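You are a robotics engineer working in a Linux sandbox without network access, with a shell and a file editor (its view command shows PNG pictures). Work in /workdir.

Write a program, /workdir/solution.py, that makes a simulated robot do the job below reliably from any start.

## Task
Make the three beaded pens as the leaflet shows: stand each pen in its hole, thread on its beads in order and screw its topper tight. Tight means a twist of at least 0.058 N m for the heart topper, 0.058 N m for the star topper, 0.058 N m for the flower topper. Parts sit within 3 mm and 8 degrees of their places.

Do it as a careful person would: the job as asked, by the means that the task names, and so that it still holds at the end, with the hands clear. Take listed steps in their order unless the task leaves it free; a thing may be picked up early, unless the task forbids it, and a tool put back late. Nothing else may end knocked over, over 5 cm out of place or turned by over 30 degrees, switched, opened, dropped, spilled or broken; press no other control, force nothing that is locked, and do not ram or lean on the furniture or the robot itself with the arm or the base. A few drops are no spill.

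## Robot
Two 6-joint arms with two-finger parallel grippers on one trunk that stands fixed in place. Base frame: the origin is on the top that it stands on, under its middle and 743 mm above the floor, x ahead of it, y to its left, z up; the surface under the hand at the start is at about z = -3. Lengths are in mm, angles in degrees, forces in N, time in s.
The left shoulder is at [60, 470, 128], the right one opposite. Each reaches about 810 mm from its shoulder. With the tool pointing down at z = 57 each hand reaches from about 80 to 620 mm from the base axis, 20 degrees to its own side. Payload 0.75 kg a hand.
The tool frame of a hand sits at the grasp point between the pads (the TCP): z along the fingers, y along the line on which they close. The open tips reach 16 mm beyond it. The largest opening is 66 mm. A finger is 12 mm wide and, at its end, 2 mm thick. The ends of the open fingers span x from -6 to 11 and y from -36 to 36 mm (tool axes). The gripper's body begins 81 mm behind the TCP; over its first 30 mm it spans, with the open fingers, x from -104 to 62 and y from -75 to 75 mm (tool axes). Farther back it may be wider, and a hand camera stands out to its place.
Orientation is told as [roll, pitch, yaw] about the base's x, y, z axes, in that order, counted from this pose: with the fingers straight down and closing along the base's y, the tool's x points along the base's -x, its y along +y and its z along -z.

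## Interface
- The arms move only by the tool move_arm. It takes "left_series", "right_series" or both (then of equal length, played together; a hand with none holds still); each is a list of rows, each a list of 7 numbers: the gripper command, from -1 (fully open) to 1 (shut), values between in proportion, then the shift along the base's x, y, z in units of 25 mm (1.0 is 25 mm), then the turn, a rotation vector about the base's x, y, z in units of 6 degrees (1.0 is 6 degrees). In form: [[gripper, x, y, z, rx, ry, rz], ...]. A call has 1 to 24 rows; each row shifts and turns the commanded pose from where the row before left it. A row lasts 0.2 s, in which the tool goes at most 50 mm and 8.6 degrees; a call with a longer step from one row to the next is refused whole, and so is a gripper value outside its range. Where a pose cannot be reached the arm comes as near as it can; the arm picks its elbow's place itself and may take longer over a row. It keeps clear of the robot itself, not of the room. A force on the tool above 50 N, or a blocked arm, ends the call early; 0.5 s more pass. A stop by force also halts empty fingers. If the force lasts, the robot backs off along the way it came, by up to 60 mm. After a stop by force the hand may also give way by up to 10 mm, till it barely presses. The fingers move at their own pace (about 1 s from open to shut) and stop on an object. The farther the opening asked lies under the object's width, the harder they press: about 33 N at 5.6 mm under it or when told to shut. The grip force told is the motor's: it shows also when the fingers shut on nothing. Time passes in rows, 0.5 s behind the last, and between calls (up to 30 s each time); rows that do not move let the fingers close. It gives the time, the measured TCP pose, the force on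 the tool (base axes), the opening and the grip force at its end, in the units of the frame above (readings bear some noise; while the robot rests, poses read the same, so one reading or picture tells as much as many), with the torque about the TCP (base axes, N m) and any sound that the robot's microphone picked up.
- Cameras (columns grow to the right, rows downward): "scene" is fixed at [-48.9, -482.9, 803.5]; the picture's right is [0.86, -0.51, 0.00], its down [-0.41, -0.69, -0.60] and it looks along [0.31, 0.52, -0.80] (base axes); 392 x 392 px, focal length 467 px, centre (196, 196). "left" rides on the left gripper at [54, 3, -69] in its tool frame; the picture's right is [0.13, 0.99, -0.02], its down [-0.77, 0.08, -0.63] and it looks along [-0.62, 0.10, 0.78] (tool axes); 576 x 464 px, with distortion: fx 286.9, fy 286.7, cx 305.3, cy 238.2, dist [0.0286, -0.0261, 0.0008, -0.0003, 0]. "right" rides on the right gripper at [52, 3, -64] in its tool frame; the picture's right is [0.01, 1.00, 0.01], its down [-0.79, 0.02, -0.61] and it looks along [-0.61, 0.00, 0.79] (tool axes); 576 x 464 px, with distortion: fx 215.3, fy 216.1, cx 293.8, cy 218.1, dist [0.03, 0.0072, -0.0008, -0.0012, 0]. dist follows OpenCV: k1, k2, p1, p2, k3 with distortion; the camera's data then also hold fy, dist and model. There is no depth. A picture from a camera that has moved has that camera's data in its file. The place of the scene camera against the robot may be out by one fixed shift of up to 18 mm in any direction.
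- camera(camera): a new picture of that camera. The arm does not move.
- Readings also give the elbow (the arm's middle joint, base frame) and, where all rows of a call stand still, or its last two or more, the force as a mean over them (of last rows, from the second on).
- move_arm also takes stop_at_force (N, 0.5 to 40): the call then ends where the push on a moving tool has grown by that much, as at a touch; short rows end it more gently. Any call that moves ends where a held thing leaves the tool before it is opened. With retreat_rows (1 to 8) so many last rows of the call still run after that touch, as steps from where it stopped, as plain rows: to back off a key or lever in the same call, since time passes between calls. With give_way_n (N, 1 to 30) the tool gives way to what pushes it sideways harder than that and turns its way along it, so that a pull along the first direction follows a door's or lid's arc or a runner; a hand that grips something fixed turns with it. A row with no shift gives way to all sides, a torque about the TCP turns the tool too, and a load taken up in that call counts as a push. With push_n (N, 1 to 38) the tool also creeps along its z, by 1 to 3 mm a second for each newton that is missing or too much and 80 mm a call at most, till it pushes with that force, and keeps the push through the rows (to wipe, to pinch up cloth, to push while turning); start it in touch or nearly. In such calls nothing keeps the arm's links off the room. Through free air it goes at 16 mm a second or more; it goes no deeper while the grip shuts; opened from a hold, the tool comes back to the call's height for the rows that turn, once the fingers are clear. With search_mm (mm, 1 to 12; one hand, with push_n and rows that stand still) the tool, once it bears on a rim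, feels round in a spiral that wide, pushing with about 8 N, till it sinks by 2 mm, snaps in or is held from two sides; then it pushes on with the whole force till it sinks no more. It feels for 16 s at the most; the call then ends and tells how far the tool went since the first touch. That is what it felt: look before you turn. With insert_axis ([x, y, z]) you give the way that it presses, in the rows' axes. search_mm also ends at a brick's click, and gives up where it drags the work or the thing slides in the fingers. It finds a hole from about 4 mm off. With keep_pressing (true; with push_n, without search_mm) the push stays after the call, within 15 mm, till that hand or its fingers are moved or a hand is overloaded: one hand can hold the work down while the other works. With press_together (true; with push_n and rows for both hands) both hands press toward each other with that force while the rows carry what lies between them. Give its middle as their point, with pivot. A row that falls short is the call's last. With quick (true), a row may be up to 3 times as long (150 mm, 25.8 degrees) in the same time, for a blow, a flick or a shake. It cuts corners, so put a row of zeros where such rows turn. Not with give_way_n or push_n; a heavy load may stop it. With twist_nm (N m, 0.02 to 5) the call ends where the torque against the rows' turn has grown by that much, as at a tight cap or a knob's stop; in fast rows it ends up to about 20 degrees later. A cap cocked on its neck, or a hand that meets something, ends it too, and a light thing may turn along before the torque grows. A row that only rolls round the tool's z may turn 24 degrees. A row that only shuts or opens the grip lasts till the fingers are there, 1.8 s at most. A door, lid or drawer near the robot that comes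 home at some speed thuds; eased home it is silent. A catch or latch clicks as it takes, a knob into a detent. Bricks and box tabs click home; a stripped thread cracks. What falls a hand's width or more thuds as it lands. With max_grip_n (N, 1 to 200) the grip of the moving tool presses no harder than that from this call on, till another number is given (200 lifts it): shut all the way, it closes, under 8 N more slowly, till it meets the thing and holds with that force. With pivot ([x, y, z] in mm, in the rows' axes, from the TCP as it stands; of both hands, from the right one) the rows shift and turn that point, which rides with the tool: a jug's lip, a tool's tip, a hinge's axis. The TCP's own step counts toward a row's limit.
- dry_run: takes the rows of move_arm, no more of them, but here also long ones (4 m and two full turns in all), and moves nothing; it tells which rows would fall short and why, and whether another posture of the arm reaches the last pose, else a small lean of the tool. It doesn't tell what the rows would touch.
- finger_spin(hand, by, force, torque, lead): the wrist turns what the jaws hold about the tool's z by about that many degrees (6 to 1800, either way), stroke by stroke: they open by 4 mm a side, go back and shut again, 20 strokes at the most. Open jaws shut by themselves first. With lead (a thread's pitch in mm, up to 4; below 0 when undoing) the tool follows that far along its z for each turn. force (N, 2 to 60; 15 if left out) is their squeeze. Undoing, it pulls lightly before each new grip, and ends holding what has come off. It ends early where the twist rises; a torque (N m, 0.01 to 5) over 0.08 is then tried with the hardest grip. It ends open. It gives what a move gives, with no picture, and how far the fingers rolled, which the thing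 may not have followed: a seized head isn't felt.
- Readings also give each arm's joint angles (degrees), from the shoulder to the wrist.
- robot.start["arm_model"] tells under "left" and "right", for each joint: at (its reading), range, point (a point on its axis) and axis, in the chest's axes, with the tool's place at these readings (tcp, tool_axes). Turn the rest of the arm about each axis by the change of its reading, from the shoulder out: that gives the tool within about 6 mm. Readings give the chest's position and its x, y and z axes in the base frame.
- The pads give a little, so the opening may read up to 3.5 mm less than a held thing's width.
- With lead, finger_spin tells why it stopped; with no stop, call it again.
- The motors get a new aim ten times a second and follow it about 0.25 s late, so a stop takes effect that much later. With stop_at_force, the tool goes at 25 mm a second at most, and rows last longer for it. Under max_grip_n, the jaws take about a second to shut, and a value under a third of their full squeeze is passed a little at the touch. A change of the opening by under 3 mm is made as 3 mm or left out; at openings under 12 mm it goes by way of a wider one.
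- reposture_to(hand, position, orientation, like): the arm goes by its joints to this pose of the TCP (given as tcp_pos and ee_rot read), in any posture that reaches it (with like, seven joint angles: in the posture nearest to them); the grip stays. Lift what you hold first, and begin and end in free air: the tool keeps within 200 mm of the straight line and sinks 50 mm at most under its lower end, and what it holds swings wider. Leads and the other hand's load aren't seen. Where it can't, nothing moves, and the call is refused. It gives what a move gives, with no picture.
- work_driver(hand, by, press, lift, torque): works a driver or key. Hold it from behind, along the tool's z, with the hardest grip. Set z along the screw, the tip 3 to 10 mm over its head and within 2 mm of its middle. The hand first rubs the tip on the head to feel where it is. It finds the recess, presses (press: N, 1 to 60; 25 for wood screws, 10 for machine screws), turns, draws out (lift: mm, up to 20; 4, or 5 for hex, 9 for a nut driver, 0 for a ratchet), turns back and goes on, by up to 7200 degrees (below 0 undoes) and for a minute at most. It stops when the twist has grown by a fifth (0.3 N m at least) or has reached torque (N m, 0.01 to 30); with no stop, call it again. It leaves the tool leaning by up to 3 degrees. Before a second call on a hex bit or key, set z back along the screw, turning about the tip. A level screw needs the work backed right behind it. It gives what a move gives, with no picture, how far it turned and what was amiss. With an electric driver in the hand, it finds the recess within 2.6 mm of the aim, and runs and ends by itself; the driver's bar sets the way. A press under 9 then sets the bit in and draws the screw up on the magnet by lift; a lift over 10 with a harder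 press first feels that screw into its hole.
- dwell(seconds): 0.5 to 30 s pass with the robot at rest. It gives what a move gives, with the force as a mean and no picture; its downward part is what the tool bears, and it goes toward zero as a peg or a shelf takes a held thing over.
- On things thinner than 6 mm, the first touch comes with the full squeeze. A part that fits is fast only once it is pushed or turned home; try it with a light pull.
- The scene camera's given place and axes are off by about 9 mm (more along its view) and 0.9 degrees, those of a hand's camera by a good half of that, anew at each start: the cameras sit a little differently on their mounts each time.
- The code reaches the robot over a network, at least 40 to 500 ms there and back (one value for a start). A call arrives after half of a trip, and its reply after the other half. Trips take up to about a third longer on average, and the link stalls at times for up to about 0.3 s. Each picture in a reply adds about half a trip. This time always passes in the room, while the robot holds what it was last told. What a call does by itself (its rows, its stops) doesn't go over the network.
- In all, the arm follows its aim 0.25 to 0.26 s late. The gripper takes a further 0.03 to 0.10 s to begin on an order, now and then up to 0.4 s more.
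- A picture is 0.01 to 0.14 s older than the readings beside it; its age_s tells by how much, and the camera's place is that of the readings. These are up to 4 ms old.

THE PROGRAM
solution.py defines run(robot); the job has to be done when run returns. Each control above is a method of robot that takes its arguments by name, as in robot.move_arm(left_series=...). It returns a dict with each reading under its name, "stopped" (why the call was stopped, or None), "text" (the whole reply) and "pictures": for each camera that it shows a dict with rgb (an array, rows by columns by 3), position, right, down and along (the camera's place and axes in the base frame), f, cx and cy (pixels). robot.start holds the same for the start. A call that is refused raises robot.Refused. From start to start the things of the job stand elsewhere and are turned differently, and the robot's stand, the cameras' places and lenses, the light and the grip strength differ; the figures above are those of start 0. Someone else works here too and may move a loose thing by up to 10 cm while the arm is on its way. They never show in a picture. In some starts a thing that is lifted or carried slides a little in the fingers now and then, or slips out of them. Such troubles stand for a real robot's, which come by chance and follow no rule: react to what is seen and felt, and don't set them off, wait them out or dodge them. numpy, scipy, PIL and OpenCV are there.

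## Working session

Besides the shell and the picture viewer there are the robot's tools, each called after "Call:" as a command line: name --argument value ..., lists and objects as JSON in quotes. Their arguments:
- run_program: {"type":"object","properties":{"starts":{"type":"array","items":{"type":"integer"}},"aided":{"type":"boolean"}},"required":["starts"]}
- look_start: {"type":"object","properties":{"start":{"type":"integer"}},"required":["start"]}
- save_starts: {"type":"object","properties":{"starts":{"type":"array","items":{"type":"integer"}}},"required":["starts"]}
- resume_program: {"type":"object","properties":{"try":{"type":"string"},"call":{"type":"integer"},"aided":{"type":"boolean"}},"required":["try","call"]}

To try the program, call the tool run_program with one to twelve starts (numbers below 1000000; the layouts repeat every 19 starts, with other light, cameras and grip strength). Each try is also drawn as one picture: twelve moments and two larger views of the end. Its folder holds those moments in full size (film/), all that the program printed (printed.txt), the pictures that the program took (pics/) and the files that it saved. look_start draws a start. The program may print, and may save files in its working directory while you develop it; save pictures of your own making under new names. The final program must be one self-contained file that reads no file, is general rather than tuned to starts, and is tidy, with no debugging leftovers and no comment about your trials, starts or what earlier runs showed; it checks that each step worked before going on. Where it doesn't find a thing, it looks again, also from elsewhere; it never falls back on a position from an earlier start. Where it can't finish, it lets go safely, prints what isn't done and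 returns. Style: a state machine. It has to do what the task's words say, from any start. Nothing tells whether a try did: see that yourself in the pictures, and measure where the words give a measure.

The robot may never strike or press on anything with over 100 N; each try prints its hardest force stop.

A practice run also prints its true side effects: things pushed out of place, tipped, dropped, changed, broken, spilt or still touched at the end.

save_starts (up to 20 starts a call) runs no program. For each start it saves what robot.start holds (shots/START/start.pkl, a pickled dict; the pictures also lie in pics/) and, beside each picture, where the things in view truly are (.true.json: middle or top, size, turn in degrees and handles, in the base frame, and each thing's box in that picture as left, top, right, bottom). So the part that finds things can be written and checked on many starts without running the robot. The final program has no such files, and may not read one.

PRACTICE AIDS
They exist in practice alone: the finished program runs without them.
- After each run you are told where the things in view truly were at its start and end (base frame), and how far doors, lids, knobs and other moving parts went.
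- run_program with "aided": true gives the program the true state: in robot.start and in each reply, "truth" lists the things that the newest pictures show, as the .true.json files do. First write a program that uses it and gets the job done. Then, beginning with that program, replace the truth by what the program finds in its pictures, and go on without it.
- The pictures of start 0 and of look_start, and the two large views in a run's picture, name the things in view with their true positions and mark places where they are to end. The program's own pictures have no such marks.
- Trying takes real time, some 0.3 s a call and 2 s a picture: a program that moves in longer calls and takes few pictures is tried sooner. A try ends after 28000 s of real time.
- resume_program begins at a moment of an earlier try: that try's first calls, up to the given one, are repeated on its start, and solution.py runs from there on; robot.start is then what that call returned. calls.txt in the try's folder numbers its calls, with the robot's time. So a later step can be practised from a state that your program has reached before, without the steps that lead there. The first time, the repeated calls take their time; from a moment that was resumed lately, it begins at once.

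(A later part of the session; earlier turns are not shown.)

Call:
run_program --starts '[0,1,2,3,4,5,6,7,8,9]' --aided true

```text
start 0: the program ran to its end; ended at 121 s after 65 calls; force stops 0; side effects: none; picture: runs/010_start0/film.png
truly, at the start (base frame, mm): pink pen middle [311.0, 182.0, 25.0], turned -92.0 degrees; white bead middle [230.0, -261.0, 20.0], turned -2.0 degrees; red bead middle [354.0, -315.0, 20.0], turned 25.0 degrees; pink bead middle [169.0, -64.0, 7.0], turned -93.0 degrees; purple pen middle [309.0, 126.0, 25.0], turned -92.0 degrees; blue bead middle [153.0, -289.0, 7.0], turned -149.0 degrees; white bead middle [441.0, 24.0, 20.0], turned 5.0 degrees; purple bead middle [198.0, -118.0, 7.0], turned 102.0 degrees; teal pen middle [313.0, 238.0, 25.0], turned -92.0 degrees; yellow bead middle [401.0, -120.0, 20.0], turned 160.0 degrees; teal bead middle [275.0, -204.0, 20.0], turned -23.0 degrees; white bead middle [272.0, -64.0, 20.0], turned -142.0 degrees; heart topper middle [165.0, -197.0, 4.0], turned 141.0 degrees; star topper middle [161.0, 51.0, 4.0], turned -112.0 degrees; flower topper middle [144.0, -48.0, 4.0], turned 99.0 degrees; pen stand middle [331.0, -37.0, 32.0], turned -92.0 degrees
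truly, at the end (base frame, mm): pink pen middle [311.0, 182.0, 25.0], turned -92.0 degrees; white bead middle [230.0, -261.0, 20.0], turned -2.0 degrees; red bead middle [354.0, -315.0, 20.0], turned 25.0 degrees; pink bead middle [169.0, -64.0, 7.0], turned -93.0 degrees; purple pen middle [309.0, 126.0, 25.0], turned -92.0 degrees; blue bead middle [153.0, -289.0, 7.0], turned -149.0 degrees; white bead middle [441.0, 24.0, 20.0], turned 5.0 degrees; purple bead middle [198.0, -118.0, 7.0], turned 102.0 degrees; teal pen middle [313.0, 238.0, 25.0], turned -92.0 degrees; yellow bead middle [401.0, -120.0, 20.0], turned 160.0 degrees; teal bead middle [275.0, -204.0, 20.0], turned -23.0 degrees; white bead middle [272.0, -64.0, 20.0], turned -142.0 degrees; heart topper middle [165.0, -197.0, 4.0], turned 141.0 degrees; star topper middle [161.0, 51.0, 4.0], turned -112.0 degrees; flower topper middle [144.0, -48.0, 4.0], turned 99.0 degrees; teal t-shirt middle [429.0, 469.0, 33.0], its own corners (two of the hem, then the upper outer ends) [[349.0, 477.0, -1.0], [425.0, 492.0, -1.0], [442.0, 371.0, -2.0], [371.0, 545.0, 0.0]], the middle of its top edge [519.0, 413.0, -1.0], 17% lying open

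start 1: the program ran to its end; ended at 126 s after 65 calls; force stops 0; side effects: none; picture: runs/010_start1/film.png
truly, at the start (base frame, mm): pink pen middle [292.0, 137.0, 22.0], turned -92.0 degrees; white bead middle [253.0, -327.0, 17.0], turned -100.0 degrees; red bead middle [420.0, -312.0, 6.0], turned 89.0 degrees; pink bead middle [132.0, -160.0, 6.0], turned -117.0 degrees; purple pen middle [290.0, 86.0, 22.0], turned -92.0 degrees; blue bead middle [295.0, -380.0, 6.0], turned -69.0 degrees; white bead middle [433.0, -205.0, 6.0], turned 82.0 degrees; purple bead middle [207.0, -184.0, 17.0], turned 53.0 degrees; teal pen middle [294.0, 187.0, 22.0], turned -92.0 degrees; yellow bead middle [376.0, -55.0, 17.0], turned 96.0 degrees; teal bead middle [245.0, -172.0, 17.0], turned 33.0 degrees; white bead middle [251.0, -72.0, 17.0], turned -158.0 degrees; heart topper middle [133.0, -96.0, 3.0], turned -171.0 degrees; star topper middle [79.0, 32.0, 3.0], turned -166.0 degrees; flower topper middle [184.0, -302.0, 3.0], turned -27.0 degrees; pen stand middle [311.0, -60.0, 29.0], turned -92.0 degrees
truly, at the end (base frame, mm): pink pen middle [292.0, 137.0, 22.0], turned -92.0 degrees; white bead middle [253.0, -327.0, 17.0], turned -100.0 degrees; red bead middle [420.0, -312.0, 6.0], turned 89.0 degrees; pink bead middle [132.0, -160.0, 6.0], turned -117.0 degrees; purple pen middle [290.0, 86.0, 22.0], turned -92.0 degrees; blue bead middle [295.0, -380.0, 6.0], turned -69.0 degrees; white bead middle [433.0, -205.0, 6.0], turned 82.0 degrees; purple bead middle [207.0, -184.0, 17.0], turned 53.0 degrees; teal pen middle [294.0, 187.0, 22.0], turned -92.0 degrees; yellow bead middle [376.0, -55.0, 17.0], turned 96.0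 degrees; teal bead middle [245.0, -172.0, 17.0], turned 33.0 degrees; white bead middle [251.0, -72.0, 17.0], turned -158.0 degrees; heart topper middle [133.0, -96.0, 3.0], turned -171.0 degrees; star topper middle [79.0, 32.0, 3.0], turned -166.0 degrees; flower topper middle [184.0, -302.0, 3.0], turned -27.0 degrees; teal t-shirt middle [407.0, 447.0, 32.0], its own corners (two of the hem, then the upper outer ends) [[326.0, 454.0, -1.0], [403.0, 470.0, -2.0], [420.0, 348.0, -2.0], [348.0, 522.0, 0.0]], the middle of its top edge [497.0, 391.0, -1.0], 17% lying open

start 2: the program ran to its end; ended at 124 s after 65 calls; force stops 0; side effects: none; picture: runs/010_start2/film.png
truly, at the start (base frame, mm): pink pen middle [215.0, 159.0, 24.0], turned -94.0 degrees; white bead middle [89.0, -43.0, 7.0], turned -124.0 degrees; red bead middle [250.0, -345.0, 7.0], turned -74.0 degrees; pink bead middle [193.0, -278.0, 19.0], turned 175.0 degrees; teal pen middle [219.0, 210.0, 24.0], turned -94.0 degrees; blue bead middle [143.0, -197.0, 19.0], turned 143.0 degrees; white bead middle [331.0, -17.0, 19.0], turned -135.0 degrees; teal bead middle [113.0, -298.0, 19.0], turned -43.0 degrees; purple pen middle [212.0, 108.0, 24.0], turned -94.0 degrees; yellow bead middle [346.0, -205.0, 7.0], turned -38.0 degrees; purple bead middle [163.0, -116.0, 19.0], turned -99.0 degrees; white bead middle [105.0, -120.0, 7.0], turned 2.0 degrees; heart topper middle [120.0, -252.0, 16.0], turned -1.0 degrees; star topper middle [105.0, 117.0, 4.0], turned 82.0 degrees; flower topper middle [55.0, -160.0, 4.0], turned -53.0 degrees; teal t-shirt middle [341.0, 462.0, 34.0], its own corners (two of the hem, then the upper outer ends) [[261.0, 472.0,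 0.0], [338.0, 485.0, 0.0], [351.0, 363.0, 0.0], [285.0, 539.0, 1.0]], the middle of its top edge [429.0, 403.0, 0.0], 17% lying open
truly, at the end (base frame, mm): pink pen middle [215.0, 159.0, 24.0], turned -94.0 degrees; white bead middle [89.0, -43.0, 7.0], turned -124.0 degrees; red bead middle [250.0, -345.0, 7.0], turned -74.0 degrees; pink bead middle [193.0, -278.0, 19.0], turned 175.0 degrees; teal pen middle [219.0, 210.0, 24.0], turned -94.0 degrees; blue bead middle [143.0, -197.0, 19.0], turned 143.0 degrees; white bead middle [331.0, -17.0, 19.0], turned -135.0 degrees; teal bead middle [113.0, -298.0, 19.0], turned -43.0 degrees; purple pen middle [212.0, 108.0, 24.0], turned -94.0 degrees; yellow bead middle [346.0, -205.0, 7.0], turned -38.0 degrees; purple bead middle [163.0, -116.0, 19.0], turned -99.0 degrees; white bead middle [105.0, -120.0, 7.0], turned 2.0 degrees; heart topper middle [120.0, -252.0, 16.0], turned -1.0 degrees; star topper middle [105.0, 117.0, 4.0], turned 82.0 degrees; flower topper middle [55.0, -160.0, 4.0], turned -53.0 degrees; teal t-shirt middle [341.0, 462.0, 34.0], its own corners (two of the hem, then the upper outer ends) [[261.0, 472.0, 0.0], [338.0, 485.0, 0.0], [351.0, 363.0, 0.0], [285.0, 539.0, 1.0]], the middle of its top edge [429.0, 403.0, 0.0], 17% lying open

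start 3: the program ran to its end; ended at 146 s after 65 calls; force stops 0; side effects: none; picture: runs/010_start3/film.png
truly, at the start (base frame, mm): pink pen middle [269.0, 217.0, 22.0], turned -86.0 degrees; white bead middle [259.0, -255.0, 17.0], turned -111.0 degrees; red bead middle [441.0, -259.0, 17.0], turned -27.0 degrees; pink bead middle [301.0, -287.0, 17.0], turned -136.0 degrees; purple pen middle [273.0, 162.0, 22.0], turned -86.0 degrees; blue bead middle [177.0, -173.0, 4.0], turned 34.0 degrees; white bead middle [419.0, -172.0, 17.0], turned -22.0 degrees; purple bead middle [228.0, -31.0, 17.0], turned -77.0 degrees; teal pen middle [265.0, 272.0, 22.0], turned -86.0 degrees; yellow bead middle [442.0, -24.0, 4.0], turned 53.0 degrees; teal bead middle [186.0, -246.0, 4.0], turned -80.0 degrees; white bead middle [233.0, -108.0, 17.0], turned -60.0 degrees; heart topper middle [102.0, -80.0, 1.0], turned -143.0 degrees; star topper middle [226.0, 111.0, 14.0], turned -158.0 degrees; flower topper middle [187.0, -37.0, 1.0], turned 175.0 degrees; pen stand middle [313.0, 6.0, 29.0], turned -86.0 degrees
truly, at the end (base frame, mm): pink pen middle [269.0, 217.0, 22.0], turned -86.0 degrees; white bead middle [259.0, -255.0, 17.0], turned -111.0 degrees; red bead middle [441.0, -259.0, 17.0], turned -27.0 degrees; pink bead middle [301.0, -287.0, 17.0], turned -136.0 degrees; purple pen middle [273.0, 162.0, 22.0], turned -86.0 degrees; blue bead middle [177.0, -173.0, 4.0], turned 34.0 degrees; white bead middle [419.0, -172.0, 17.0], turned -22.0 degrees; purple bead middle [228.0, -31.0, 17.0], turned -77.0 degrees; teal pen middle [265.0, 272.0, 22.0], turned -86.0 degrees; yellow bead middle [442.0, -24.0, 4.0], turned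 53.0 degrees; teal bead middle [186.0, -246.0, 4.0], turned -80.0 degrees; white bead middle [233.0, -108.0, 17.0], turned -60.0 degrees; heart topper middle [102.0, -80.0, 1.0], turned -143.0 degrees; star topper middle [226.0, 111.0, 14.0], turned -158.0 degrees; flower topper middle [187.0, -37.0, 1.0], turned 175.0 degrees; teal t-shirt middle [354.0, 520.0, 30.0], its own corners (two of the hem, then the upper outer ends) [[274.0, 519.0, -3.0], [348.0, 543.0, -4.0], [378.0, 423.0, -4.0], [289.0, 589.0, -2.0]], the middle of its top edge [450.0, 474.0, -3.0], 17% lying open

start 4: the program ran to its end; ended at 125 s after 65 calls; force stops 0; side effects: none; picture: runs/010_start4/film.png
truly, at the start (base frame, mm): pink pen middle [242.0, 280.0, 24.0], turned -88.0 degrees; white bead middle [146.0, 64.0, 8.0], turned 160.0 degrees; red bead middle [303.0, -201.0, 8.0], turned -138.0 degrees; pink bead middle [295.0, -243.0, 8.0], turned 175.0 degrees; teal pen middle [240.0, 330.0, 24.0], turned -88.0 degrees; blue bead middle [231.0, -161.0, 19.0], turned -96.0 degrees; white bead middle [326.0, -36.0, 19.0], turned 91.0 degrees; teal bead middle [142.0, -48.0, 8.0], turned 129.0 degrees; purple pen middle [243.0, 230.0, 24.0], turned -88.0 degrees; yellow bead middle [398.0, -16.0, 8.0], turned -23.0 degrees; purple bead middle [187.0, -97.0, 19.0], turned -37.0 degrees; white bead middle [258.0, -115.0, 19.0], turned -2.0 degrees; heart topper middle [101.0, 16.0, 5.0], turned -35.0 degrees; star topper middle [83.0, 234.0, 5.0], turned -21.0 degrees; flower topper middle [197.0, 91.0, 27.0], turned -82.0 degrees; pen stand middle [274.0, 86.0, 30.0], turned -88.0 degrees
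truly, at the end (base frame, mm): pink pen middle [242.0, 280.0, 24.0], turned -88.0 degrees; white bead middle [146.0, 64.0, 8.0], turned 160.0 degrees; red bead middle [303.0, -201.0, 8.0], turned -138.0 degrees; pink bead middle [295.0, -243.0, 8.0], turned 175.0 degrees; teal pen middle [240.0, 330.0, 24.0], turned -88.0 degrees; blue bead middle [231.0, -161.0, 19.0], turned -96.0 degrees; white bead middle [326.0, -36.0, 19.0], turned 91.0 degrees; teal bead middle [142.0, -48.0, 8.0], turned 129.0 degrees; purple pen middle [243.0, 230.0, 24.0], turned -88.0 degrees; yellow bead middle [398.0, -16.0, 8.0], turned -23.0 degrees; purple bead middle [187.0, -97.0, 19.0], turned -37.0 degrees; white bead middle [258.0, -115.0, 19.0], turned -2.0 degrees; heart topper middle [101.0, 16.0, 5.0], turned -35.0 degrees; star topper middle [83.0, 234.0, 5.0], turned -21.0 degrees; flower topper middle [197.0, 91.0, 27.0], turned -82.0 degrees; blue towel middle [371.0, -398.0, 24.0], its own corners [[286.0, -349.0, 2.0], [357.0, -491.0, 2.0], [309.0, -486.0, 37.0], [474.0, -267.0, 2.0]], 25% lying open

start 5: the program ran to its end; ended at 141 s after 65 calls; force stops 0; side effects: none; picture: runs/010_start5/film.png
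truly, at the start (base frame, mm): pink pen middle [303.0, 277.0, 18.0], turned -85.0 degrees; white bead middle [374.0, -265.0, 1.0], turned 175.0 degrees; red bead middle [470.0, -162.0, 13.0], turned 64.0 degrees; pink bead middle [164.0, -3.0, 1.0], turned 1.0 degrees; purple pen middle [308.0, 223.0, 18.0], turned -85.0 degrees; blue bead middle [203.0, -45.0, 1.0], turned 75.0 degrees; white bead middle [408.0, -55.0, 13.0], turned 1.0 degrees; purple bead middle [293.0, -208.0, 13.0], turned -2.0 degrees; teal pen middle [298.0, 332.0, 18.0], turned -85.0 degrees; yellow bead middle [424.0, 15.0, 13.0], turned -148.0 degrees; teal bead middle [246.0, -165.0, 1.0], turned 10.0 degrees; white bead middle [299.0, -114.0, 13.0], turned 141.0 degrees; heart topper middle [284.0, 70.0, 10.0], turned 26.0 degrees; star topper middle [233.0, 155.0, 10.0], turned -161.0 degrees; flower topper middle [148.0, -33.0, -2.0], turned 28.0 degrees; pen stand middle [350.0, 69.0, 25.0], turned -85.0 degrees
truly, at the end (base frame, mm): pink pen middle [303.0, 277.0, 18.0], turned -85.0 degrees; white bead middle [374.0, -265.0, 1.0], turned 175.0 degrees; red bead middle [470.0, -162.0, 13.0], turned 64.0 degrees; pink bead middle [164.0, -3.0, 1.0], turned 1.0 degrees; purple pen middle [308.0, 223.0, 18.0], turned -85.0 degrees; blue bead middle [203.0, -45.0, 1.0], turned 75.0 degrees; white bead middle [408.0, -55.0, 13.0], turned 1.0 degrees; purple bead middle [293.0, -208.0, 13.0], turned -2.0 degrees; teal pen middle [298.0, 332.0, 18.0], turned -85.0 degrees; yellow bead middle [424.0, 15.0, 13.0], turned -148.0 degrees; teal bead middle [246.0, -165.0, 1.0], turned 10.0 degrees; white bead middle [299.0, -114.0, 13.0], turned 141.0 degrees; heart topper middle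 [284.0, 70.0, 10.0], turned 26.0 degrees; star topper middle [233.0, 155.0, 10.0], turned -161.0 degrees; flower topper middle [148.0, -33.0, -2.0], turned 28.0 degrees; blue towel middle [472.0, -409.0, 16.0], its own corners [[384.0, -365.0, -6.0], [463.0, -503.0, -6.0], [415.0, -501.0, 29.0], [568.0, -273.0, -6.0]], 25% lying open

start 6: the program ran to its end; ended at 115 s after 65 calls; force stops 0; side effects: none; picture: runs/010_start6/film.png
truly, at the start (base frame, mm): pink pen middle [300.0, 229.0, 18.0], turned -88.0 degrees; white bead middle [184.0, -141.0, 1.0], turned -29.0 degrees; red bead middle [398.0, -255.0, 13.0], turned 42.0 degrees; pink bead middle [318.0, -158.0, 13.0], turned -174.0 degrees; teal pen middle [298.0, 283.0, 18.0], turned -88.0 degrees; blue bead middle [166.0, -210.0, 1.0], turned -15.0 degrees; white bead middle [358.0, -202.0, 13.0], turned -154.0 degrees; teal bead middle [178.0, -78.0, 1.0], turned -21.0 degrees; purple pen middle [302.0, 176.0, 18.0], turned -88.0 degrees; yellow bead middle [462.0, -58.0, 1.0], turned 80.0 degrees; purple bead middle [206.0, -40.0, 1.0], turned 9.0 degrees; white bead middle [204.0, -248.0, 1.0], turned 159.0 degrees; heart topper middle [282.0, -93.0, 10.0], turned -91.0 degrees; star topper middle [168.0, 132.0, -2.0], turned 141.0 degrees; flower topper middle [120.0, 7.0, -2.0], turned -45.0 degrees; pen stand middle [333.0, 22.0, 26.0], turned -88.0 degrees
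truly, at the end (base frame, mm): pink pen middle [300.0, 229.0, 18.0], turned -88.0 degrees; white bead middle [184.0, -141.0, 1.0], turned -29.0 degrees; red bead middle [398.0, -255.0, 13.0], turned 42.0 degrees; pink bead middle [318.0, -158.0, 13.0], turned -174.0 degrees; teal pen middle [298.0, 283.0, 18.0], turned -88.0 degrees; blue bead middle [166.0, -210.0, 1.0], turned -15.0 degrees; white bead middle [358.0, -202.0, 13.0], turned -154.0 degrees; teal bead middle [178.0, -78.0, 1.0], turned -21.0 degrees; purple pen middle [302.0, 176.0, 18.0], turned -88.0 degrees; yellow bead middle [462.0, -58.0, 1.0], turned 80.0 degrees; purple bead middle [206.0, -40.0, 1.0], turned 9.0 degrees; white bead middle [204.0, -248.0, 1.0], turned 159.0 degrees; heart topper middle [282.0, -93.0, 10.0], turned -91.0 degrees; star topper middle [168.0, 132.0, -2.0], turned 141.0 degrees; flower topper middle [120.0, 7.0, -2.0], turned -45.0 degrees; blue towel middle [426.0, -463.0, 17.0], its own corners [[341.0, -414.0, -5.0], [411.0, -556.0, -5.0], [363.0, -551.0, 30.0], [530.0, -333.0, -5.0]], 25% lying open

start 7: the program ran to its end; ended at 114 s after 65 calls; force stops 0; side effects: none; picture: runs/010_start7/film.png
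truly, at the start (base frame, mm): pink pen middle [237.0, 187.0, 25.0], turned -85.0 degrees; white bead middle [229.0, -146.0, 20.0], turned 63.0 degrees; red bead middle [421.0, -311.0, 8.0], turned -8.0 degrees; pink bead middle [114.0, -144.0, 8.0], turned -68.0 degrees; teal pen middle [233.0, 240.0, 25.0], turned -85.0 degrees; blue bead middle [174.0, -253.0, 8.0], turned -159.0 degrees; white bead middle [446.0, -142.0, 9.0], turned -144.0 degrees; teal bead middle [299.0, -350.0, 8.0], turned -19.0 degrees; purple pen middle [242.0, 133.0, 25.0], turned -85.0 degrees; yellow bead middle [382.0, -178.0, 20.0], turned -97.0 degrees; purple bead middle [280.0, -309.0, 20.0], turned -100.0 degrees; white bead middle [141.0, -190.0, 8.0], turned 89.0 degrees; heart topper middle [164.0, -67.0, 12.0], turned -103.0 degrees; star topper middle [212.0, 35.0, 17.0], turned 177.0 degrees; flower topper middle [199.0, -34.0, 30.0], turned 14.0 degrees; pen stand middle [281.0, -18.0, 33.0], turned -85.0 degrees
truly, at the end (base frame, mm): pink pen middle [237.0, 187.0, 25.0], turned -85.0 degrees; white bead middle [229.0, -146.0, 20.0], turned 63.0 degrees; red bead middle [421.0, -311.0, 8.0], turned -8.0 degrees; pink bead middle [114.0, -144.0, 8.0], turned -68.0 degrees; teal pen middle [233.0, 240.0, 25.0], turned -85.0 degrees; blue bead middle [174.0, -253.0, 8.0], turned -159.0 degrees; white bead middle [446.0, -142.0, 9.0], turned -144.0 degrees; teal bead middle [299.0, -350.0, 8.0], turned -19.0 degrees; purple pen middle [242.0, 133.0, 25.0], turned -85.0 degrees; yellow bead middle [382.0, -178.0, 20.0], turned -97.0 degrees; purple bead middle [280.0, -309.0, 20.0], turned -100.0 degrees; white bead middle [141.0, -190.0, 8.0], turned 89.0 degrees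; heart topper middle [164.0, -67.0, 12.0], turned -103.0 degrees; star topper middle [212.0, 35.0, 17.0], turned 177.0 degrees; flower topper middle [199.0, -34.0, 30.0], turned 14.0 degrees; teal t-shirt middle [319.0, 497.0, 35.0], its own corners (two of the hem, then the upper outer ends) [[238.0, 495.0, 1.0], [312.0, 519.0, 1.0], [343.0, 400.0, 0.0], [253.0, 565.0, 2.0]], the middle of its top edge [415.0, 452.0, 1.0], 17% lying open

start 8: the program ran to its end; ended at 124 s after 65 calls; force stops 0; side effects: none; picture: runs/010_start8/film.png
truly, at the start (base frame, mm): pink pen middle [295.0, 208.0, 22.0], turned -89.0 degrees; white bead middle [145.0, -68.0, 4.0], turned -57.0 degrees; red bead middle [460.0, -308.0, 5.0], turned -120.0 degrees; pink bead middle [188.0, -211.0, 4.0], turned 1.0 degrees; teal pen middle [295.0, 265.0, 22.0], turned -89.0 degrees; blue bead middle [218.0, -257.0, 17.0], turned 28.0 degrees; white bead middle [460.0, -5.0, 4.0], turned 156.0 degrees; teal bead middle [327.0, -272.0, 17.0], turned 137.0 degrees; purple pen middle [296.0, 150.0, 22.0], turned -89.0 degrees; yellow bead middle [415.0, -196.0, 17.0], turned -89.0 degrees; purple bead middle [194.0, -127.0, 4.0], turned 0.0 degrees; white bead middle [188.0, -46.0, 4.0], turned -109.0 degrees; heart topper middle [265.0, -220.0, 14.0], turned -169.0 degrees; star topper middle [105.0, 67.0, 1.0], turned 28.0 degrees; flower topper middle [252.0, -123.0, 14.0], turned 139.0 degrees; pen stand middle [326.0, -14.0, 30.0], turned -89.0 degrees
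truly, at the end (base frame, mm): pink pen middle [295.0, 208.0, 22.0], turned -89.0 degrees; white bead middle [145.0, -68.0, 4.0], turned -57.0 degrees; red bead middle [460.0, -308.0, 5.0], turned -120.0 degrees; pink bead middle [188.0, -211.0, 4.0], turned 1.0 degrees; teal pen middle [295.0, 265.0, 22.0], turned -89.0 degrees; blue bead middle [218.0, -257.0, 17.0], turned 28.0 degrees; white bead middle [460.0, -5.0, 4.0], turned 156.0 degrees; teal bead middle [327.0, -272.0, 17.0], turned 137.0 degrees; purple pen middle [296.0, 150.0, 22.0], turned -89.0 degrees; yellow bead middle [415.0, -196.0, 17.0], turned -89.0 degrees; purple bead middle [194.0, -127.0, 4.0], turned 0.0 degrees; white bead middle [188.0, -46.0, 4.0], turned -109.0 degrees; heart topper middle [265.0, -220.0, 14.0], turned -169.0 degrees; star topper middle [105.0, 67.0, 1.0], turned 28.0 degrees; flower topper middle [252.0, -123.0, 14.0], turned 139.0 degrees; teal t-shirt middle [401.0, 496.0, 30.0], its own corners (two of the hem, then the upper outer ends) [[320.0, 500.0, -4.0], [396.0, 519.0, -4.0], [418.0, 398.0, -5.0], [339.0, 569.0, -3.0]], the middle of its top edge [493.0, 444.0, -4.0], 17% lying open

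start 9: the program ran to its end; ended at 115 s after 65 calls; force stops 0; side effects: none; picture: runs/010_start9/film.png
truly, at the start (base frame, mm): pink pen middle [284.0, 238.0, 18.0], turned -89.0 degrees; white bead middle [152.0, -26.0, 1.0], turned -115.0 degrees; red bead middle [429.0, -258.0, 13.0], turned -42.0 degrees; pink bead middle [326.0, -279.0, 1.0], turned -129.0 degrees; teal pen middle [283.0, 292.0, 18.0], turned -89.0 degrees; blue bead middle [287.0, -191.0, 13.0], turned 129.0 degrees; white bead middle [427.0, -109.0, 13.0], turned 137.0 degrees; teal bead middle [190.0, -212.0, 1.0], turned -12.0 degrees; purple pen middle [286.0, 184.0, 18.0], turned -89.0 degrees; yellow bead middle [422.0, 116.0, 13.0], turned -14.0 degrees; purple bead middle [242.0, -32.0, 14.0], turned -96.0 degrees; white bead middle [164.0, -107.0, 1.0], turned 83.0 degrees; heart topper middle [234.0, -77.0, 10.0], turned -77.0 degrees; star topper middle [140.0, 95.0, -2.0], turned 19.0 degrees; flower topper middle [106.0, 5.0, -2.0], turned -19.0 degrees; pen stand middle [317.0, 29.0, 25.0], turned -89.0 degrees
truly, at the end (base frame, mm): pink pen middle [284.0, 238.0, 18.0], turned -89.0 degrees; white bead middle [152.0, -26.0, 1.0], turned -115.0 degrees; red bead middle [429.0, -258.0, 13.0], turned -42.0 degrees; pink bead middle [326.0, -279.0, 1.0], turned -129.0 degrees; teal pen middle [283.0, 292.0, 18.0], turned -89.0 degrees; blue bead middle [287.0, -191.0, 13.0], turned 129.0 degrees; white bead middle [427.0, -109.0, 13.0], turned 137.0 degrees; teal bead middle [190.0, -212.0, 1.0], turned -12.0 degrees; purple pen middle [286.0, 184.0, 18.0], turned -89.0 degrees; yellow bead middle [422.0, 116.0, 13.0], turned -14.0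 degrees; purple bead middle [242.0, -32.0, 14.0], turned -96.0 degrees; white bead middle [164.0, -107.0, 1.0], turned 83.0 degrees; heart topper middle [234.0, -77.0, 10.0], turned -77.0 degrees; star topper middle [140.0, 95.0, -2.0], turned 19.0 degrees; flower topper middle [106.0, 5.0, -2.0], turned -19.0 degrees; blue towel middle [409.0, -456.0, 17.0], its own corners [[324.0, -406.0, -5.0], [394.0, -549.0, -5.0], [346.0, -544.0, 30.0], [513.0, -326.0, -5.0]], 25% lying open
```

Call:
run_program --starts '[10,11,12,13,14,15,16,17,18]' --aided true

```text
start 10: the program ran to its end; ended at 133 s after 65 calls; force stops 0; side effects: none; picture: runs/011_start10/film.png
truly, at the start (base frame, mm): pink pen middle [330.0, 246.0, 22.0], turned -92.0 degrees; white bead middle [240.0, -238.0, 17.0], turned 31.0 degrees; pink bead middle [219.0, 3.0, 4.0], turned -84.0 degrees; teal pen middle [331.0, 300.0, 22.0], turned -92.0 degrees; blue bead middle [202.0, -101.0, 4.0], turned -137.0 degrees; white bead middle [441.0, 82.0, 17.0], turned -117.0 degrees; teal bead middle [347.0, -206.0, 17.0], turned -178.0 degrees; purple pen middle [328.0, 192.0, 22.0], turned -92.0 degrees; yellow bead middle [451.0, -89.0, 17.0], turned -116.0 degrees; purple bead middle [203.0, -162.0, 4.0], turned 164.0 degrees; white bead middle [321.0, -149.0, 17.0], turned -97.0 degrees; heart topper middle [342.0, -108.0, 14.0], turned -124.0 degrees; star topper middle [167.0, 134.0, 1.0], turned 77.0 degrees; flower topper middle [130.0, 41.0, 1.0], turned 61.0 degrees; pen stand middle [351.0, 34.0, 29.0], turned -92.0 degrees; pen kit board middle [351.0, 34.0, 8.0], turned -92.0 degrees
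truly, at the end (base frame, mm): pink pen middle [330.0, 246.0, 22.0], turned -92.0 degrees; white bead middle [240.0, -238.0, 17.0], turned 31.0 degrees; red bead middle [480.0, -273.0, 5.0], turned 51.0 degrees; pink bead middle [219.0, 3.0, 4.0], turned -84.0 degrees; teal pen middle [331.0, 300.0, 22.0], turned -92.0 degrees; blue bead middle [202.0, -101.0, 4.0], turned -137.0 degrees; white bead middle [441.0, 82.0, 17.0], turned -117.0 degrees; teal bead middle [347.0, -206.0, 17.0], turned -178.0 degrees; purple pen middle [328.0, 192.0, 22.0], turned -92.0 degrees; yellow bead middle [451.0, -89.0, 17.0], turned -116.0 degrees; purple bead middle [203.0, -162.0, 4.0], turned 164.0 degrees; white bead middle [321.0, -149.0, 17.0], turned -97.0 degrees; heart topper middle [342.0, -108.0, 14.0], turned -124.0 degrees; star topper middle [167.0, 134.0, 1.0], turned 77.0 degrees; flower topper middle [130.0, 41.0, 1.0], turned 61.0 degrees; blue towel middle [417.0, -455.0, 20.0], its own corners [[335.0, -401.0, -2.0], [397.0, -547.0, -2.0], [349.0, -539.0, 33.0], [528.0, -331.0, -2.0]], 25% lying open

start 11: the program ran to its end; ended at 120 s after 65 calls; force stops 0; side effects: none; picture: runs/011_start11/film.png
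truly, at the start (base frame, mm): pink pen middle [317.0, 186.0, 20.0], turned -88.0 degrees; white bead middle [299.0, -200.0, 15.0], turned 3.0 degrees; red bead middle [448.0, -249.0, 15.0], turned -75.0 degrees; pink bead middle [201.0, -193.0, 3.0], turned 106.0 degrees; purple pen middle [318.0, 132.0, 20.0], turned -89.0 degrees; blue bead middle [197.0, -109.0, 3.0], turned 164.0 degrees; white bead middle [474.0, -16.0, 3.0], turned -68.0 degrees; purple bead middle [349.0, -343.0, 3.0], turned -77.0 degrees; teal pen middle [316.0, 237.0, 20.0], turned -89.0 degrees; yellow bead middle [420.0, -42.0, 15.0], turned -172.0 degrees; teal bead middle [225.0, -229.0, 3.0], turned 4.0 degrees; white bead middle [339.0, -260.0, 15.0], turned -141.0 degrees; heart topper middle [268.0, -120.0, 12.0], turned 57.0 degrees; star topper middle [95.0, 73.0, 0.0], turned 72.0 degrees; flower topper middle [273.0, -60.0, 12.0], turned -94.0 degrees; pen stand middle [349.0, -16.0, 27.0], turned -89.0 degrees
truly, at the end (base frame, mm): pink pen middle [317.0, 186.0, 20.0], turned -88.0 degrees; white bead middle [299.0, -200.0, 15.0], turned 3.0 degrees; red bead middle [448.0, -249.0, 15.0], turned -75.0 degrees; pink bead middle [201.0, -193.0, 3.0], turned 106.0 degrees; purple pen middle [318.0, 132.0, 20.0], turned -89.0 degrees; blue bead middle [197.0, -109.0, 3.0], turned 164.0 degrees; white bead middle [474.0, -16.0, 3.0], turned -68.0 degrees; purple bead middle [349.0, -343.0, 3.0], turned -77.0 degrees; teal pen middle [316.0, 237.0, 20.0], turned -89.0 degrees; yellow bead middle [420.0, -42.0, 15.0], turned -172.0 degrees; teal bead middle [225.0, -229.0, 3.0], turned 4.0 degrees; white bead middle [339.0, -260.0, 15.0], turned -141.0 degrees; heart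 topper middle [268.0, -120.0, 12.0], turned 57.0 degrees; star topper middle [95.0, 73.0, 0.0], turned 72.0 degrees; flower topper middle [273.0, -60.0, 12.0], turned -94.0 degrees; teal t-shirt middle [415.0, 496.0, 30.0], its own corners (two of the hem, then the upper outer ends) [[334.0, 498.0, -4.0], [409.0, 518.0, -4.0], [434.0, 398.0, -5.0], [352.0, 567.0, -3.0]], the middle of its top edge [508.0, 445.0, -4.0], 17% lying open

start 12: the program ran to its end; ended at 133 s after 65 calls; force stops 0; side effects: none; picture: runs/011_start12/film.png
truly, at the start (base frame, mm): pink pen middle [281.0, 217.0, 19.0], turned -88.0 degrees; white bead middle [238.0, -96.0, 15.0], turned -64.0 degrees; red bead middle [363.0, -290.0, 3.0], turned 26.0 degrees; pink bead middle [161.0, -132.0, 3.0], turned -178.0 degrees; purple pen middle [282.0, 165.0, 19.0], turned -88.0 degrees; blue bead middle [252.0, -159.0, 15.0], turned -96.0 degrees; white bead middle [455.0, -211.0, 3.0], turned -32.0 degrees; purple bead middle [166.0, -255.0, 3.0], turned -81.0 degrees; teal pen middle [279.0, 268.0, 19.0], turned -88.0 degrees; yellow bead middle [407.0, -112.0, 15.0], turned -69.0 degrees; teal bead middle [145.0, -113.0, 3.0], turned -126.0 degrees; white bead middle [266.0, -226.0, 15.0], turned 179.0 degrees; heart topper middle [221.0, -25.0, 12.0], turned -176.0 degrees; star topper middle [157.0, 126.0, 0.0], turned -139.0 degrees; flower topper middle [122.0, -15.0, 0.0], turned 106.0 degrees; pen stand middle [312.0, 18.0, 26.0], turned -88.0 degrees
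truly, at the end (base frame, mm): pink pen middle [281.0, 217.0, 19.0], turned -88.0 degrees; white bead middle [238.0, -96.0, 15.0], turned -64.0 degrees; red bead middle [363.0, -290.0, 3.0], turned 26.0 degrees; pink bead middle [161.0, -132.0, 3.0], turned -178.0 degrees; purple pen middle [282.0, 165.0, 19.0], turned -88.0 degrees; blue bead middle [252.0, -159.0, 15.0], turned -96.0 degrees; white bead middle [455.0, -211.0, 3.0], turned -32.0 degrees; purple bead middle [166.0, -255.0, 3.0], turned -81.0 degrees; teal pen middle [279.0, 268.0, 19.0], turned -88.0 degrees; yellow bead middle [407.0, -112.0, 15.0], turned -69.0 degrees; teal bead middle [145.0, -113.0, 3.0], turned -126.0 degrees; white bead middle [266.0, -226.0, 15.0], turned 179.0 degrees; heart topper middle [221.0, -25.0, 12.0], turned -176.0 degrees; star topper middle [157.0, 126.0, 0.0], turned -139.0 degrees; flower topper middle [122.0, -15.0, 0.0], turned 106.0 degrees; teal t-shirt middle [378.0, 530.0, 29.0], its own corners (two of the hem, then the upper outer ends) [[297.0, 532.0, -4.0], [372.0, 553.0, -5.0], [397.0, 432.0, -5.0], [315.0, 601.0, -3.0]], the middle of its top edge [471.0, 480.0, -4.0], 17% lying open

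start 13: the program ran to its end; ended at 131 s after 65 calls; force stops 0; side effects: none; picture: runs/011_start13/film.png
truly, at the start (base frame, mm): pink pen middle [301.0, 97.0, 19.0], turned -89.0 degrees; white bead middle [182.0, -347.0, 4.0], turned -160.0 degrees; red bead middle [457.0, -361.0, 4.0], turned -95.0 degrees; pink bead middle [193.0, -108.0, 4.0], turned 0.0 degrees; purple pen middle [302.0, 47.0, 19.0], turned -89.0 degrees; blue bead middle [185.0, -208.0, 4.0], turned 1.0 degrees; white bead middle [409.0, -44.0, 15.0], turned 66.0 degrees; purple bead middle [156.0, -113.0, 4.0], turned 169.0 degrees; teal pen middle [300.0, 147.0, 19.0], turned -89.0 degrees; yellow bead middle [462.0, -187.0, 4.0], turned 7.0 degrees; teal bead middle [200.0, -274.0, 4.0], turned 7.0 degrees; white bead middle [297.0, -278.0, 15.0], turned 36.0 degrees; heart topper middle [137.0, -145.0, 1.0], turned -2.0 degrees; star topper middle [159.0, 48.0, 1.0], turned 135.0 degrees; flower topper middle [262.0, -115.0, 12.0], turned 170.0 degrees; pen stand middle [331.0, -95.0, 26.0], turned -89.0 degrees
truly, at the end (base frame, mm): pink pen middle [301.0, 97.0, 19.0], turned -89.0 degrees; white bead middle [182.0, -347.0, 4.0], turned -160.0 degrees; red bead middle [457.0, -361.0, 4.0], turned -95.0 degrees; pink bead middle [193.0, -108.0, 4.0], turned 0.0 degrees; purple pen middle [302.0, 47.0, 19.0], turned -89.0 degrees; blue bead middle [185.0, -208.0, 4.0], turned 1.0 degrees; white bead middle [409.0, -44.0, 15.0], turned 66.0 degrees; purple bead middle [156.0, -113.0, 4.0], turned 169.0 degrees; teal pen middle [300.0, 147.0, 19.0], turned -89.0 degrees; yellow bead middle [462.0, -187.0, 4.0], turned 7.0 degrees; teal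 bead middle [200.0, -274.0, 4.0], turned 7.0 degrees; white bead middle [297.0, -278.0, 15.0], turned 36.0 degrees; heart topper middle [137.0, -145.0, 1.0], turned -2.0 degrees; star topper middle [159.0, 48.0, 1.0], turned 135.0 degrees; flower topper middle [262.0, -115.0, 12.0], turned 170.0 degrees; teal t-shirt middle [398.0, 417.0, 30.0], its own corners (two of the hem, then the upper outer ends) [[317.0, 419.0, -3.0], [392.0, 439.0, -4.0], [416.0, 319.0, -4.0], [335.0, 488.0, -2.0]], the middle of its top edge [491.0, 366.0, -3.0], 17% lying open

start 14: the program ran to its end; ended at 116 s after 65 calls; force stops 0; side effects: none; picture: runs/011_start14/film.png
truly, at the start (base frame, mm): pink pen middle [283.0, 235.0, 23.0], turned -94.0 degrees; white bead middle [110.0, -85.0, 7.0], turned -139.0 degrees; red bead middle [413.0, -238.0, 7.0], turned 159.0 degrees; pink bead middle [148.0, -142.0, 7.0], turned 33.0 degrees; teal pen middle [286.0, 286.0, 23.0], turned -94.0 degrees; blue bead middle [195.0, 23.0, 18.0], turned 46.0 degrees; white bead middle [354.0, -185.0, 18.0], turned 60.0 degrees; teal bead middle [281.0, -298.0, 7.0], turned 138.0 degrees; purple pen middle [280.0, 184.0, 23.0], turned -94.0 degrees; yellow bead middle [429.0, 18.0, 7.0], turned 7.0 degrees; purple bead middle [155.0, -193.0, 7.0], turned 29.0 degrees; white bead middle [190.0, -168.0, 18.0], turned -113.0 degrees; heart topper middle [272.0, -180.0, 15.0], turned -82.0 degrees; star topper middle [77.0, 148.0, 4.0], turned -60.0 degrees; flower topper middle [120.0, -32.0, 4.0], turned 111.0 degrees; pen stand middle [296.0, 36.0, 30.0], turned -94.0 degrees
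truly, at the end (base frame, mm): pink pen middle [283.0, 235.0, 23.0], turned -94.0 degrees; white bead middle [110.0, -85.0, 7.0], turned -139.0 degrees; red bead middle [413.0, -238.0, 7.0], turned 159.0 degrees; pink bead middle [148.0, -142.0, 7.0], turned 33.0 degrees; teal pen middle [286.0, 286.0, 23.0], turned -94.0 degrees; blue bead middle [195.0, 23.0, 18.0], turned 46.0 degrees; white bead middle [354.0, -185.0, 18.0], turned 60.0 degrees; teal bead middle [281.0, -298.0, 7.0], turned 138.0 degrees; purple pen middle [280.0, 184.0, 23.0], turned -94.0 degrees; yellow bead middle [429.0, 18.0, 7.0], turned 7.0 degrees; purple bead middle [155.0, -193.0, 7.0], turned 29.0 degrees; white bead middle [190.0, -168.0, 18.0], turned -113.0 degrees; heart topper middle [272.0, -180.0, 15.0], turned -82.0 degrees; star topper middle [77.0, 148.0, 4.0], turned -60.0 degrees; flower topper middle [120.0, -32.0, 4.0], turned 111.0 degrees; blue towel middle [344.0, -456.0, 23.0], its own corners [[265.0, -399.0, 1.0], [321.0, -547.0, 1.0], [274.0, -537.0, 36.0], [460.0, -336.0, 1.0]], 25% lying open

start 15: the program ran to its end; ended at 133 s after 65 calls; force stops 0; side effects: none; picture: runs/011_start15/film.png
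truly, at the start (base frame, mm): pink pen middle [227.0, 187.0, 17.0], turned -85.0 degrees; white bead middle [247.0, -280.0, 12.0], turned -56.0 degrees; red bead middle [426.0, -301.0, 0.0], turned 132.0 degrees; pink bead middle [110.0, -40.0, 0.0], turned 78.0 degrees; teal pen middle [223.0, 238.0, 17.0], turned -85.0 degrees; blue bead middle [194.0, -222.0, 12.0], turned -140.0 degrees; white bead middle [376.0, -142.0, 12.0], turned 99.0 degrees; teal bead middle [289.0, -209.0, 12.0], turned -72.0 degrees; purple pen middle [232.0, 135.0, 17.0], turned -85.0 degrees; yellow bead middle [415.0, -199.0, 0.0], turned -76.0 degrees; purple bead middle [294.0, -249.0, 12.0], turned -84.0 degrees; white bead middle [103.0, -141.0, 0.0], turned 12.0 degrees; heart topper middle [196.0, -132.0, 9.0], turned 8.0 degrees; star topper middle [100.0, 119.0, -3.0], turned 44.0 degrees; flower topper middle [212.0, -181.0, 9.0], turned -91.0 degrees; pen stand middle [271.0, -11.0, 24.0], turned -85.0 degrees
truly, at the end (base frame, mm): pink pen middle [227.0, 187.0, 17.0], turned -85.0 degrees; white bead middle [247.0, -280.0, 12.0], turned -56.0 degrees; red bead middle [426.0, -301.0, 0.0], turned 132.0 degrees; pink bead middle [110.0, -40.0, 0.0], turned 78.0 degrees; teal pen middle [223.0, 238.0, 17.0], turned -85.0 degrees; blue bead middle [194.0, -222.0, 12.0], turned -140.0 degrees; white bead middle [376.0, -142.0, 12.0], turned 99.0 degrees; teal bead middle [289.0, -209.0, 12.0], turned -72.0 degrees; purple pen middle [232.0, 135.0, 17.0], turned -85.0 degrees; yellow bead middle [415.0, -199.0, 0.0], turned -76.0 degrees; purple bead middle [294.0, -249.0, 12.0], turned -84.0 degrees; white bead middle [103.0, -141.0, 0.0], turned 12.0 degrees;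 heart topper middle [196.0, -132.0, 9.0], turned 8.0 degrees; star topper middle [100.0, 119.0, -3.0], turned 44.0 degrees; flower topper middle [212.0, -181.0, 9.0], turned -91.0 degrees; teal t-shirt middle [305.0, 504.0, 27.0], its own corners (two of the hem, then the upper outer ends) [[224.0, 501.0, -7.0], [298.0, 526.0, -7.0], [330.0, 407.0, -7.0], [238.0, 571.0, -6.0]], the middle of its top edge [401.0, 459.0, -7.0], 17% lying open

start 16: the program ran to its end; ended at 131 s after 65 calls; force stops 0; side effects: none; picture: runs/011_start16/film.png
truly, at the start (base frame, mm): pink pen middle [281.0, 198.0, 20.0], turned -91.0 degrees; white bead middle [130.0, -135.0, 4.0], turned 109.0 degrees; red bead middle [354.0, -319.0, 4.0], turned -14.0 degrees; pink bead middle [182.0, -238.0, 4.0], turned 40.0 degrees; teal pen middle [281.0, 250.0, 20.0], turned -91.0 degrees; blue bead middle [313.0, -134.0, 15.0], turned -179.0 degrees; white bead middle [406.0, -115.0, 15.0], turned 179.0 degrees; teal bead middle [243.0, -218.0, 15.0], turned 147.0 degrees; purple pen middle [280.0, 146.0, 20.0], turned -91.0 degrees; yellow bead middle [427.0, -84.0, 4.0], turned -178.0 degrees; purple bead middle [174.0, -56.0, 4.0], turned -49.0 degrees; white bead middle [172.0, -112.0, 4.0], turned 15.0 degrees; heart topper middle [244.0, -29.0, 12.0], turned -112.0 degrees; star topper middle [173.0, 89.0, 1.0], turned 126.0 degrees; flower topper middle [198.0, -177.0, 12.0], turned -12.0 degrees; pen stand middle [305.0, -4.0, 27.0], turned -91.0 degrees
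truly, at the end (base frame, mm): pink pen middle [281.0, 198.0, 20.0], turned -91.0 degrees; white bead middle [130.0, -135.0, 4.0], turned 109.0 degrees; red bead middle [354.0, -319.0, 4.0], turned -14.0 degrees; pink bead middle [182.0, -238.0, 4.0], turned 40.0 degrees; teal pen middle [281.0, 250.0, 20.0], turned -91.0 degrees; blue bead middle [313.0, -134.0, 15.0], turned -179.0 degrees; white bead middle [406.0, -115.0, 15.0], turned 179.0 degrees; teal bead middle [243.0, -218.0, 15.0], turned 147.0 degrees; purple pen middle [280.0, 146.0, 20.0], turned -91.0 degrees; yellow bead middle [427.0, -84.0, 4.0], turned -178.0 degrees; purple bead middle [174.0, -56.0, 4.0], turned -49.0 degrees; white bead middle [172.0, -112.0, 4.0], turned 15.0 degrees; heart topper middle [244.0, -29.0, 12.0], turned -112.0 degrees; star topper middle [173.0, 89.0, 1.0], turned 126.0 degrees; flower topper middle [198.0, -177.0, 12.0], turned -12.0 degrees; blue towel middle [379.0, -492.0, 20.0], its own corners [[296.0, -439.0, -2.0], [360.0, -584.0, -2.0], [313.0, -577.0, 33.0], [488.0, -366.0, -2.0]], 25% lying open

start 17: the program ran to its end; ended at 125 s after 65 calls; force stops 0; side effects: none; picture: runs/011_start17/film.png
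truly, at the start (base frame, mm): pink pen middle [272.0, 167.0, 19.0], turned -93.0 degrees; white bead middle [164.0, -322.0, 13.0], turned -113.0 degrees; red bead middle [376.0, -311.0, 13.0], turned 85.0 degrees; pink bead middle [226.0, -366.0, 1.0], turned 125.0 degrees; teal pen middle [275.0, 222.0, 19.0], turned -93.0 degrees; blue bead middle [180.0, -60.0, 13.0], turned 25.0 degrees; white bead middle [346.0, -148.0, 13.0], turned 168.0 degrees; teal bead middle [255.0, -309.0, 13.0], turned -115.0 degrees; purple pen middle [269.0, 112.0, 19.0], turned -93.0 degrees; yellow bead middle [289.0, -232.0, 13.0], turned 38.0 degrees; purple bead middle [135.0, -71.0, 1.0], turned -36.0 degrees; white bead middle [137.0, -167.0, 1.0], turned 140.0 degrees; heart topper middle [202.0, -142.0, 10.0], turned 53.0 degrees; star topper middle [74.0, 85.0, -2.0], turned -4.0 degrees; flower topper middle [42.0, -254.0, -2.0], turned 22.0 degrees; teal t-shirt middle [396.0, 458.0, 27.0], its own corners (two of the hem, then the upper outer ends) [[316.0, 467.0, -7.0], [392.0, 481.0, -7.0], [407.0, 359.0, -7.0], [340.0, 534.0, -6.0]], the middle of its top edge [485.0, 400.0, -7.0], 17% lying open
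truly, at the end (base frame, mm): pink pen middle [272.0, 167.0, 19.0], turned -93.0 degrees; white bead middle [164.0, -322.0, 13.0], turned -113.0 degrees; red bead middle [376.0, -311.0, 13.0], turned 85.0 degrees; pink bead middle [226.0, -366.0, 1.0], turned 125.0 degrees; teal pen middle [275.0, 222.0, 19.0], turned -93.0 degrees; blue bead middle [180.0, -60.0, 13.0], turned 25.0 degrees; white bead middle [346.0, -148.0, 13.0], turned 168.0 degrees; teal bead middle [255.0, -309.0, 13.0], turned -115.0 degrees; purple pen middle [269.0, 112.0, 19.0], turned -93.0 degrees; yellow bead middle [289.0, -232.0, 13.0], turned 38.0 degrees; purple bead middle [135.0, -71.0, 1.0], turned -36.0 degrees; white bead middle [137.0, -167.0, 1.0], turned 140.0 degrees; heart topper middle [202.0, -142.0, 10.0], turned 53.0 degrees; star topper middle [74.0, 85.0, -2.0], turned -4.0 degrees; flower topper middle [42.0, -254.0, -2.0], turned 22.0 degrees; teal t-shirt middle [396.0, 458.0, 27.0], its own corners (two of the hem, then the upper outer ends) [[316.0, 467.0, -7.0], [392.0, 481.0, -7.0], [407.0, 359.0, -7.0], [340.0, 534.0, -6.0]], the middle of its top edge [485.0, 400.0, -7.0], 17% lying open

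start 18: the program ran to its end; ended at 116 s after 65 calls; force stops 0; side effects: none; picture: runs/011_start18/film.png
truly, at the start (base frame, mm): pink pen middle [301.0, 256.0, 25.0], turned -96.0 degrees; white bead middle [182.0, -113.0, 20.0], turned 24.0 degrees; red bead middle [373.0, -283.0, 8.0], turned 131.0 degrees; pink bead middle [136.0, -50.0, 7.0], turned -63.0 degrees; purple pen middle [295.0, 201.0, 25.0], turned -96.0 degrees; blue bead middle [261.0, -92.0, 20.0], turned 93.0 degrees; white bead middle [424.0, -135.0, 7.0], turned -144.0 degrees; purple bead middle [260.0, -280.0, 7.0], turned 6.0 degrees; teal pen middle [307.0, 311.0, 25.0], turned -96.0 degrees; yellow bead middle [367.0, -134.0, 20.0], turned -76.0 degrees; teal bead middle [259.0, -164.0, 20.0], turned 2.0 degrees; white bead middle [108.0, -151.0, 7.0], turned 134.0 degrees; heart topper middle [200.0, -157.0, 17.0], turned -76.0 degrees; star topper middle [127.0, 113.0, 4.0], turned 21.0 degrees; flower topper middle [179.0, -9.0, 13.0], turned -35.0 degrees; pen stand middle [306.0, 41.0, 32.0], turned -96.0 degrees
truly, at the end (base frame, mm): pink pen middle [301.0, 256.0, 25.0], turned -96.0 degrees; white bead middle [182.0, -113.0, 20.0], turned 24.0 degrees; red bead middle [373.0, -283.0, 8.0], turned 131.0 degrees; pink bead middle [136.0, -50.0, 7.0], turned -63.0 degrees; purple pen middle [295.0, 201.0, 25.0], turned -96.0 degrees; blue bead middle [261.0, -92.0, 20.0], turned 93.0 degrees; white bead middle [424.0, -135.0, 7.0], turned -144.0 degrees; purple bead middle [260.0, -280.0, 7.0], turned 6.0 degrees; teal pen middle [307.0, 311.0, 25.0], turned -96.0 degrees; yellow bead middle [367.0, -134.0, 20.0], turned -76.0 degrees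; teal bead middle [259.0, -164.0, 20.0], turned 2.0 degrees; white bead middle [108.0, -151.0, 7.0], turned 134.0 degrees; heart topper middle [200.0, -157.0, 17.0], turned -76.0 degrees; star topper middle [127.0, 113.0, 4.0], turned 21.0 degrees; flower topper middle [179.0, -9.0, 13.0], turned -35.0 degrees; blue towel middle [331.0, -452.0, 23.0], its own corners [[254.0, -392.0, 1.0], [304.0, -542.0, 1.0], [257.0, -530.0, 36.0], [452.0, -337.0, 1.0]], 25% lying open
```

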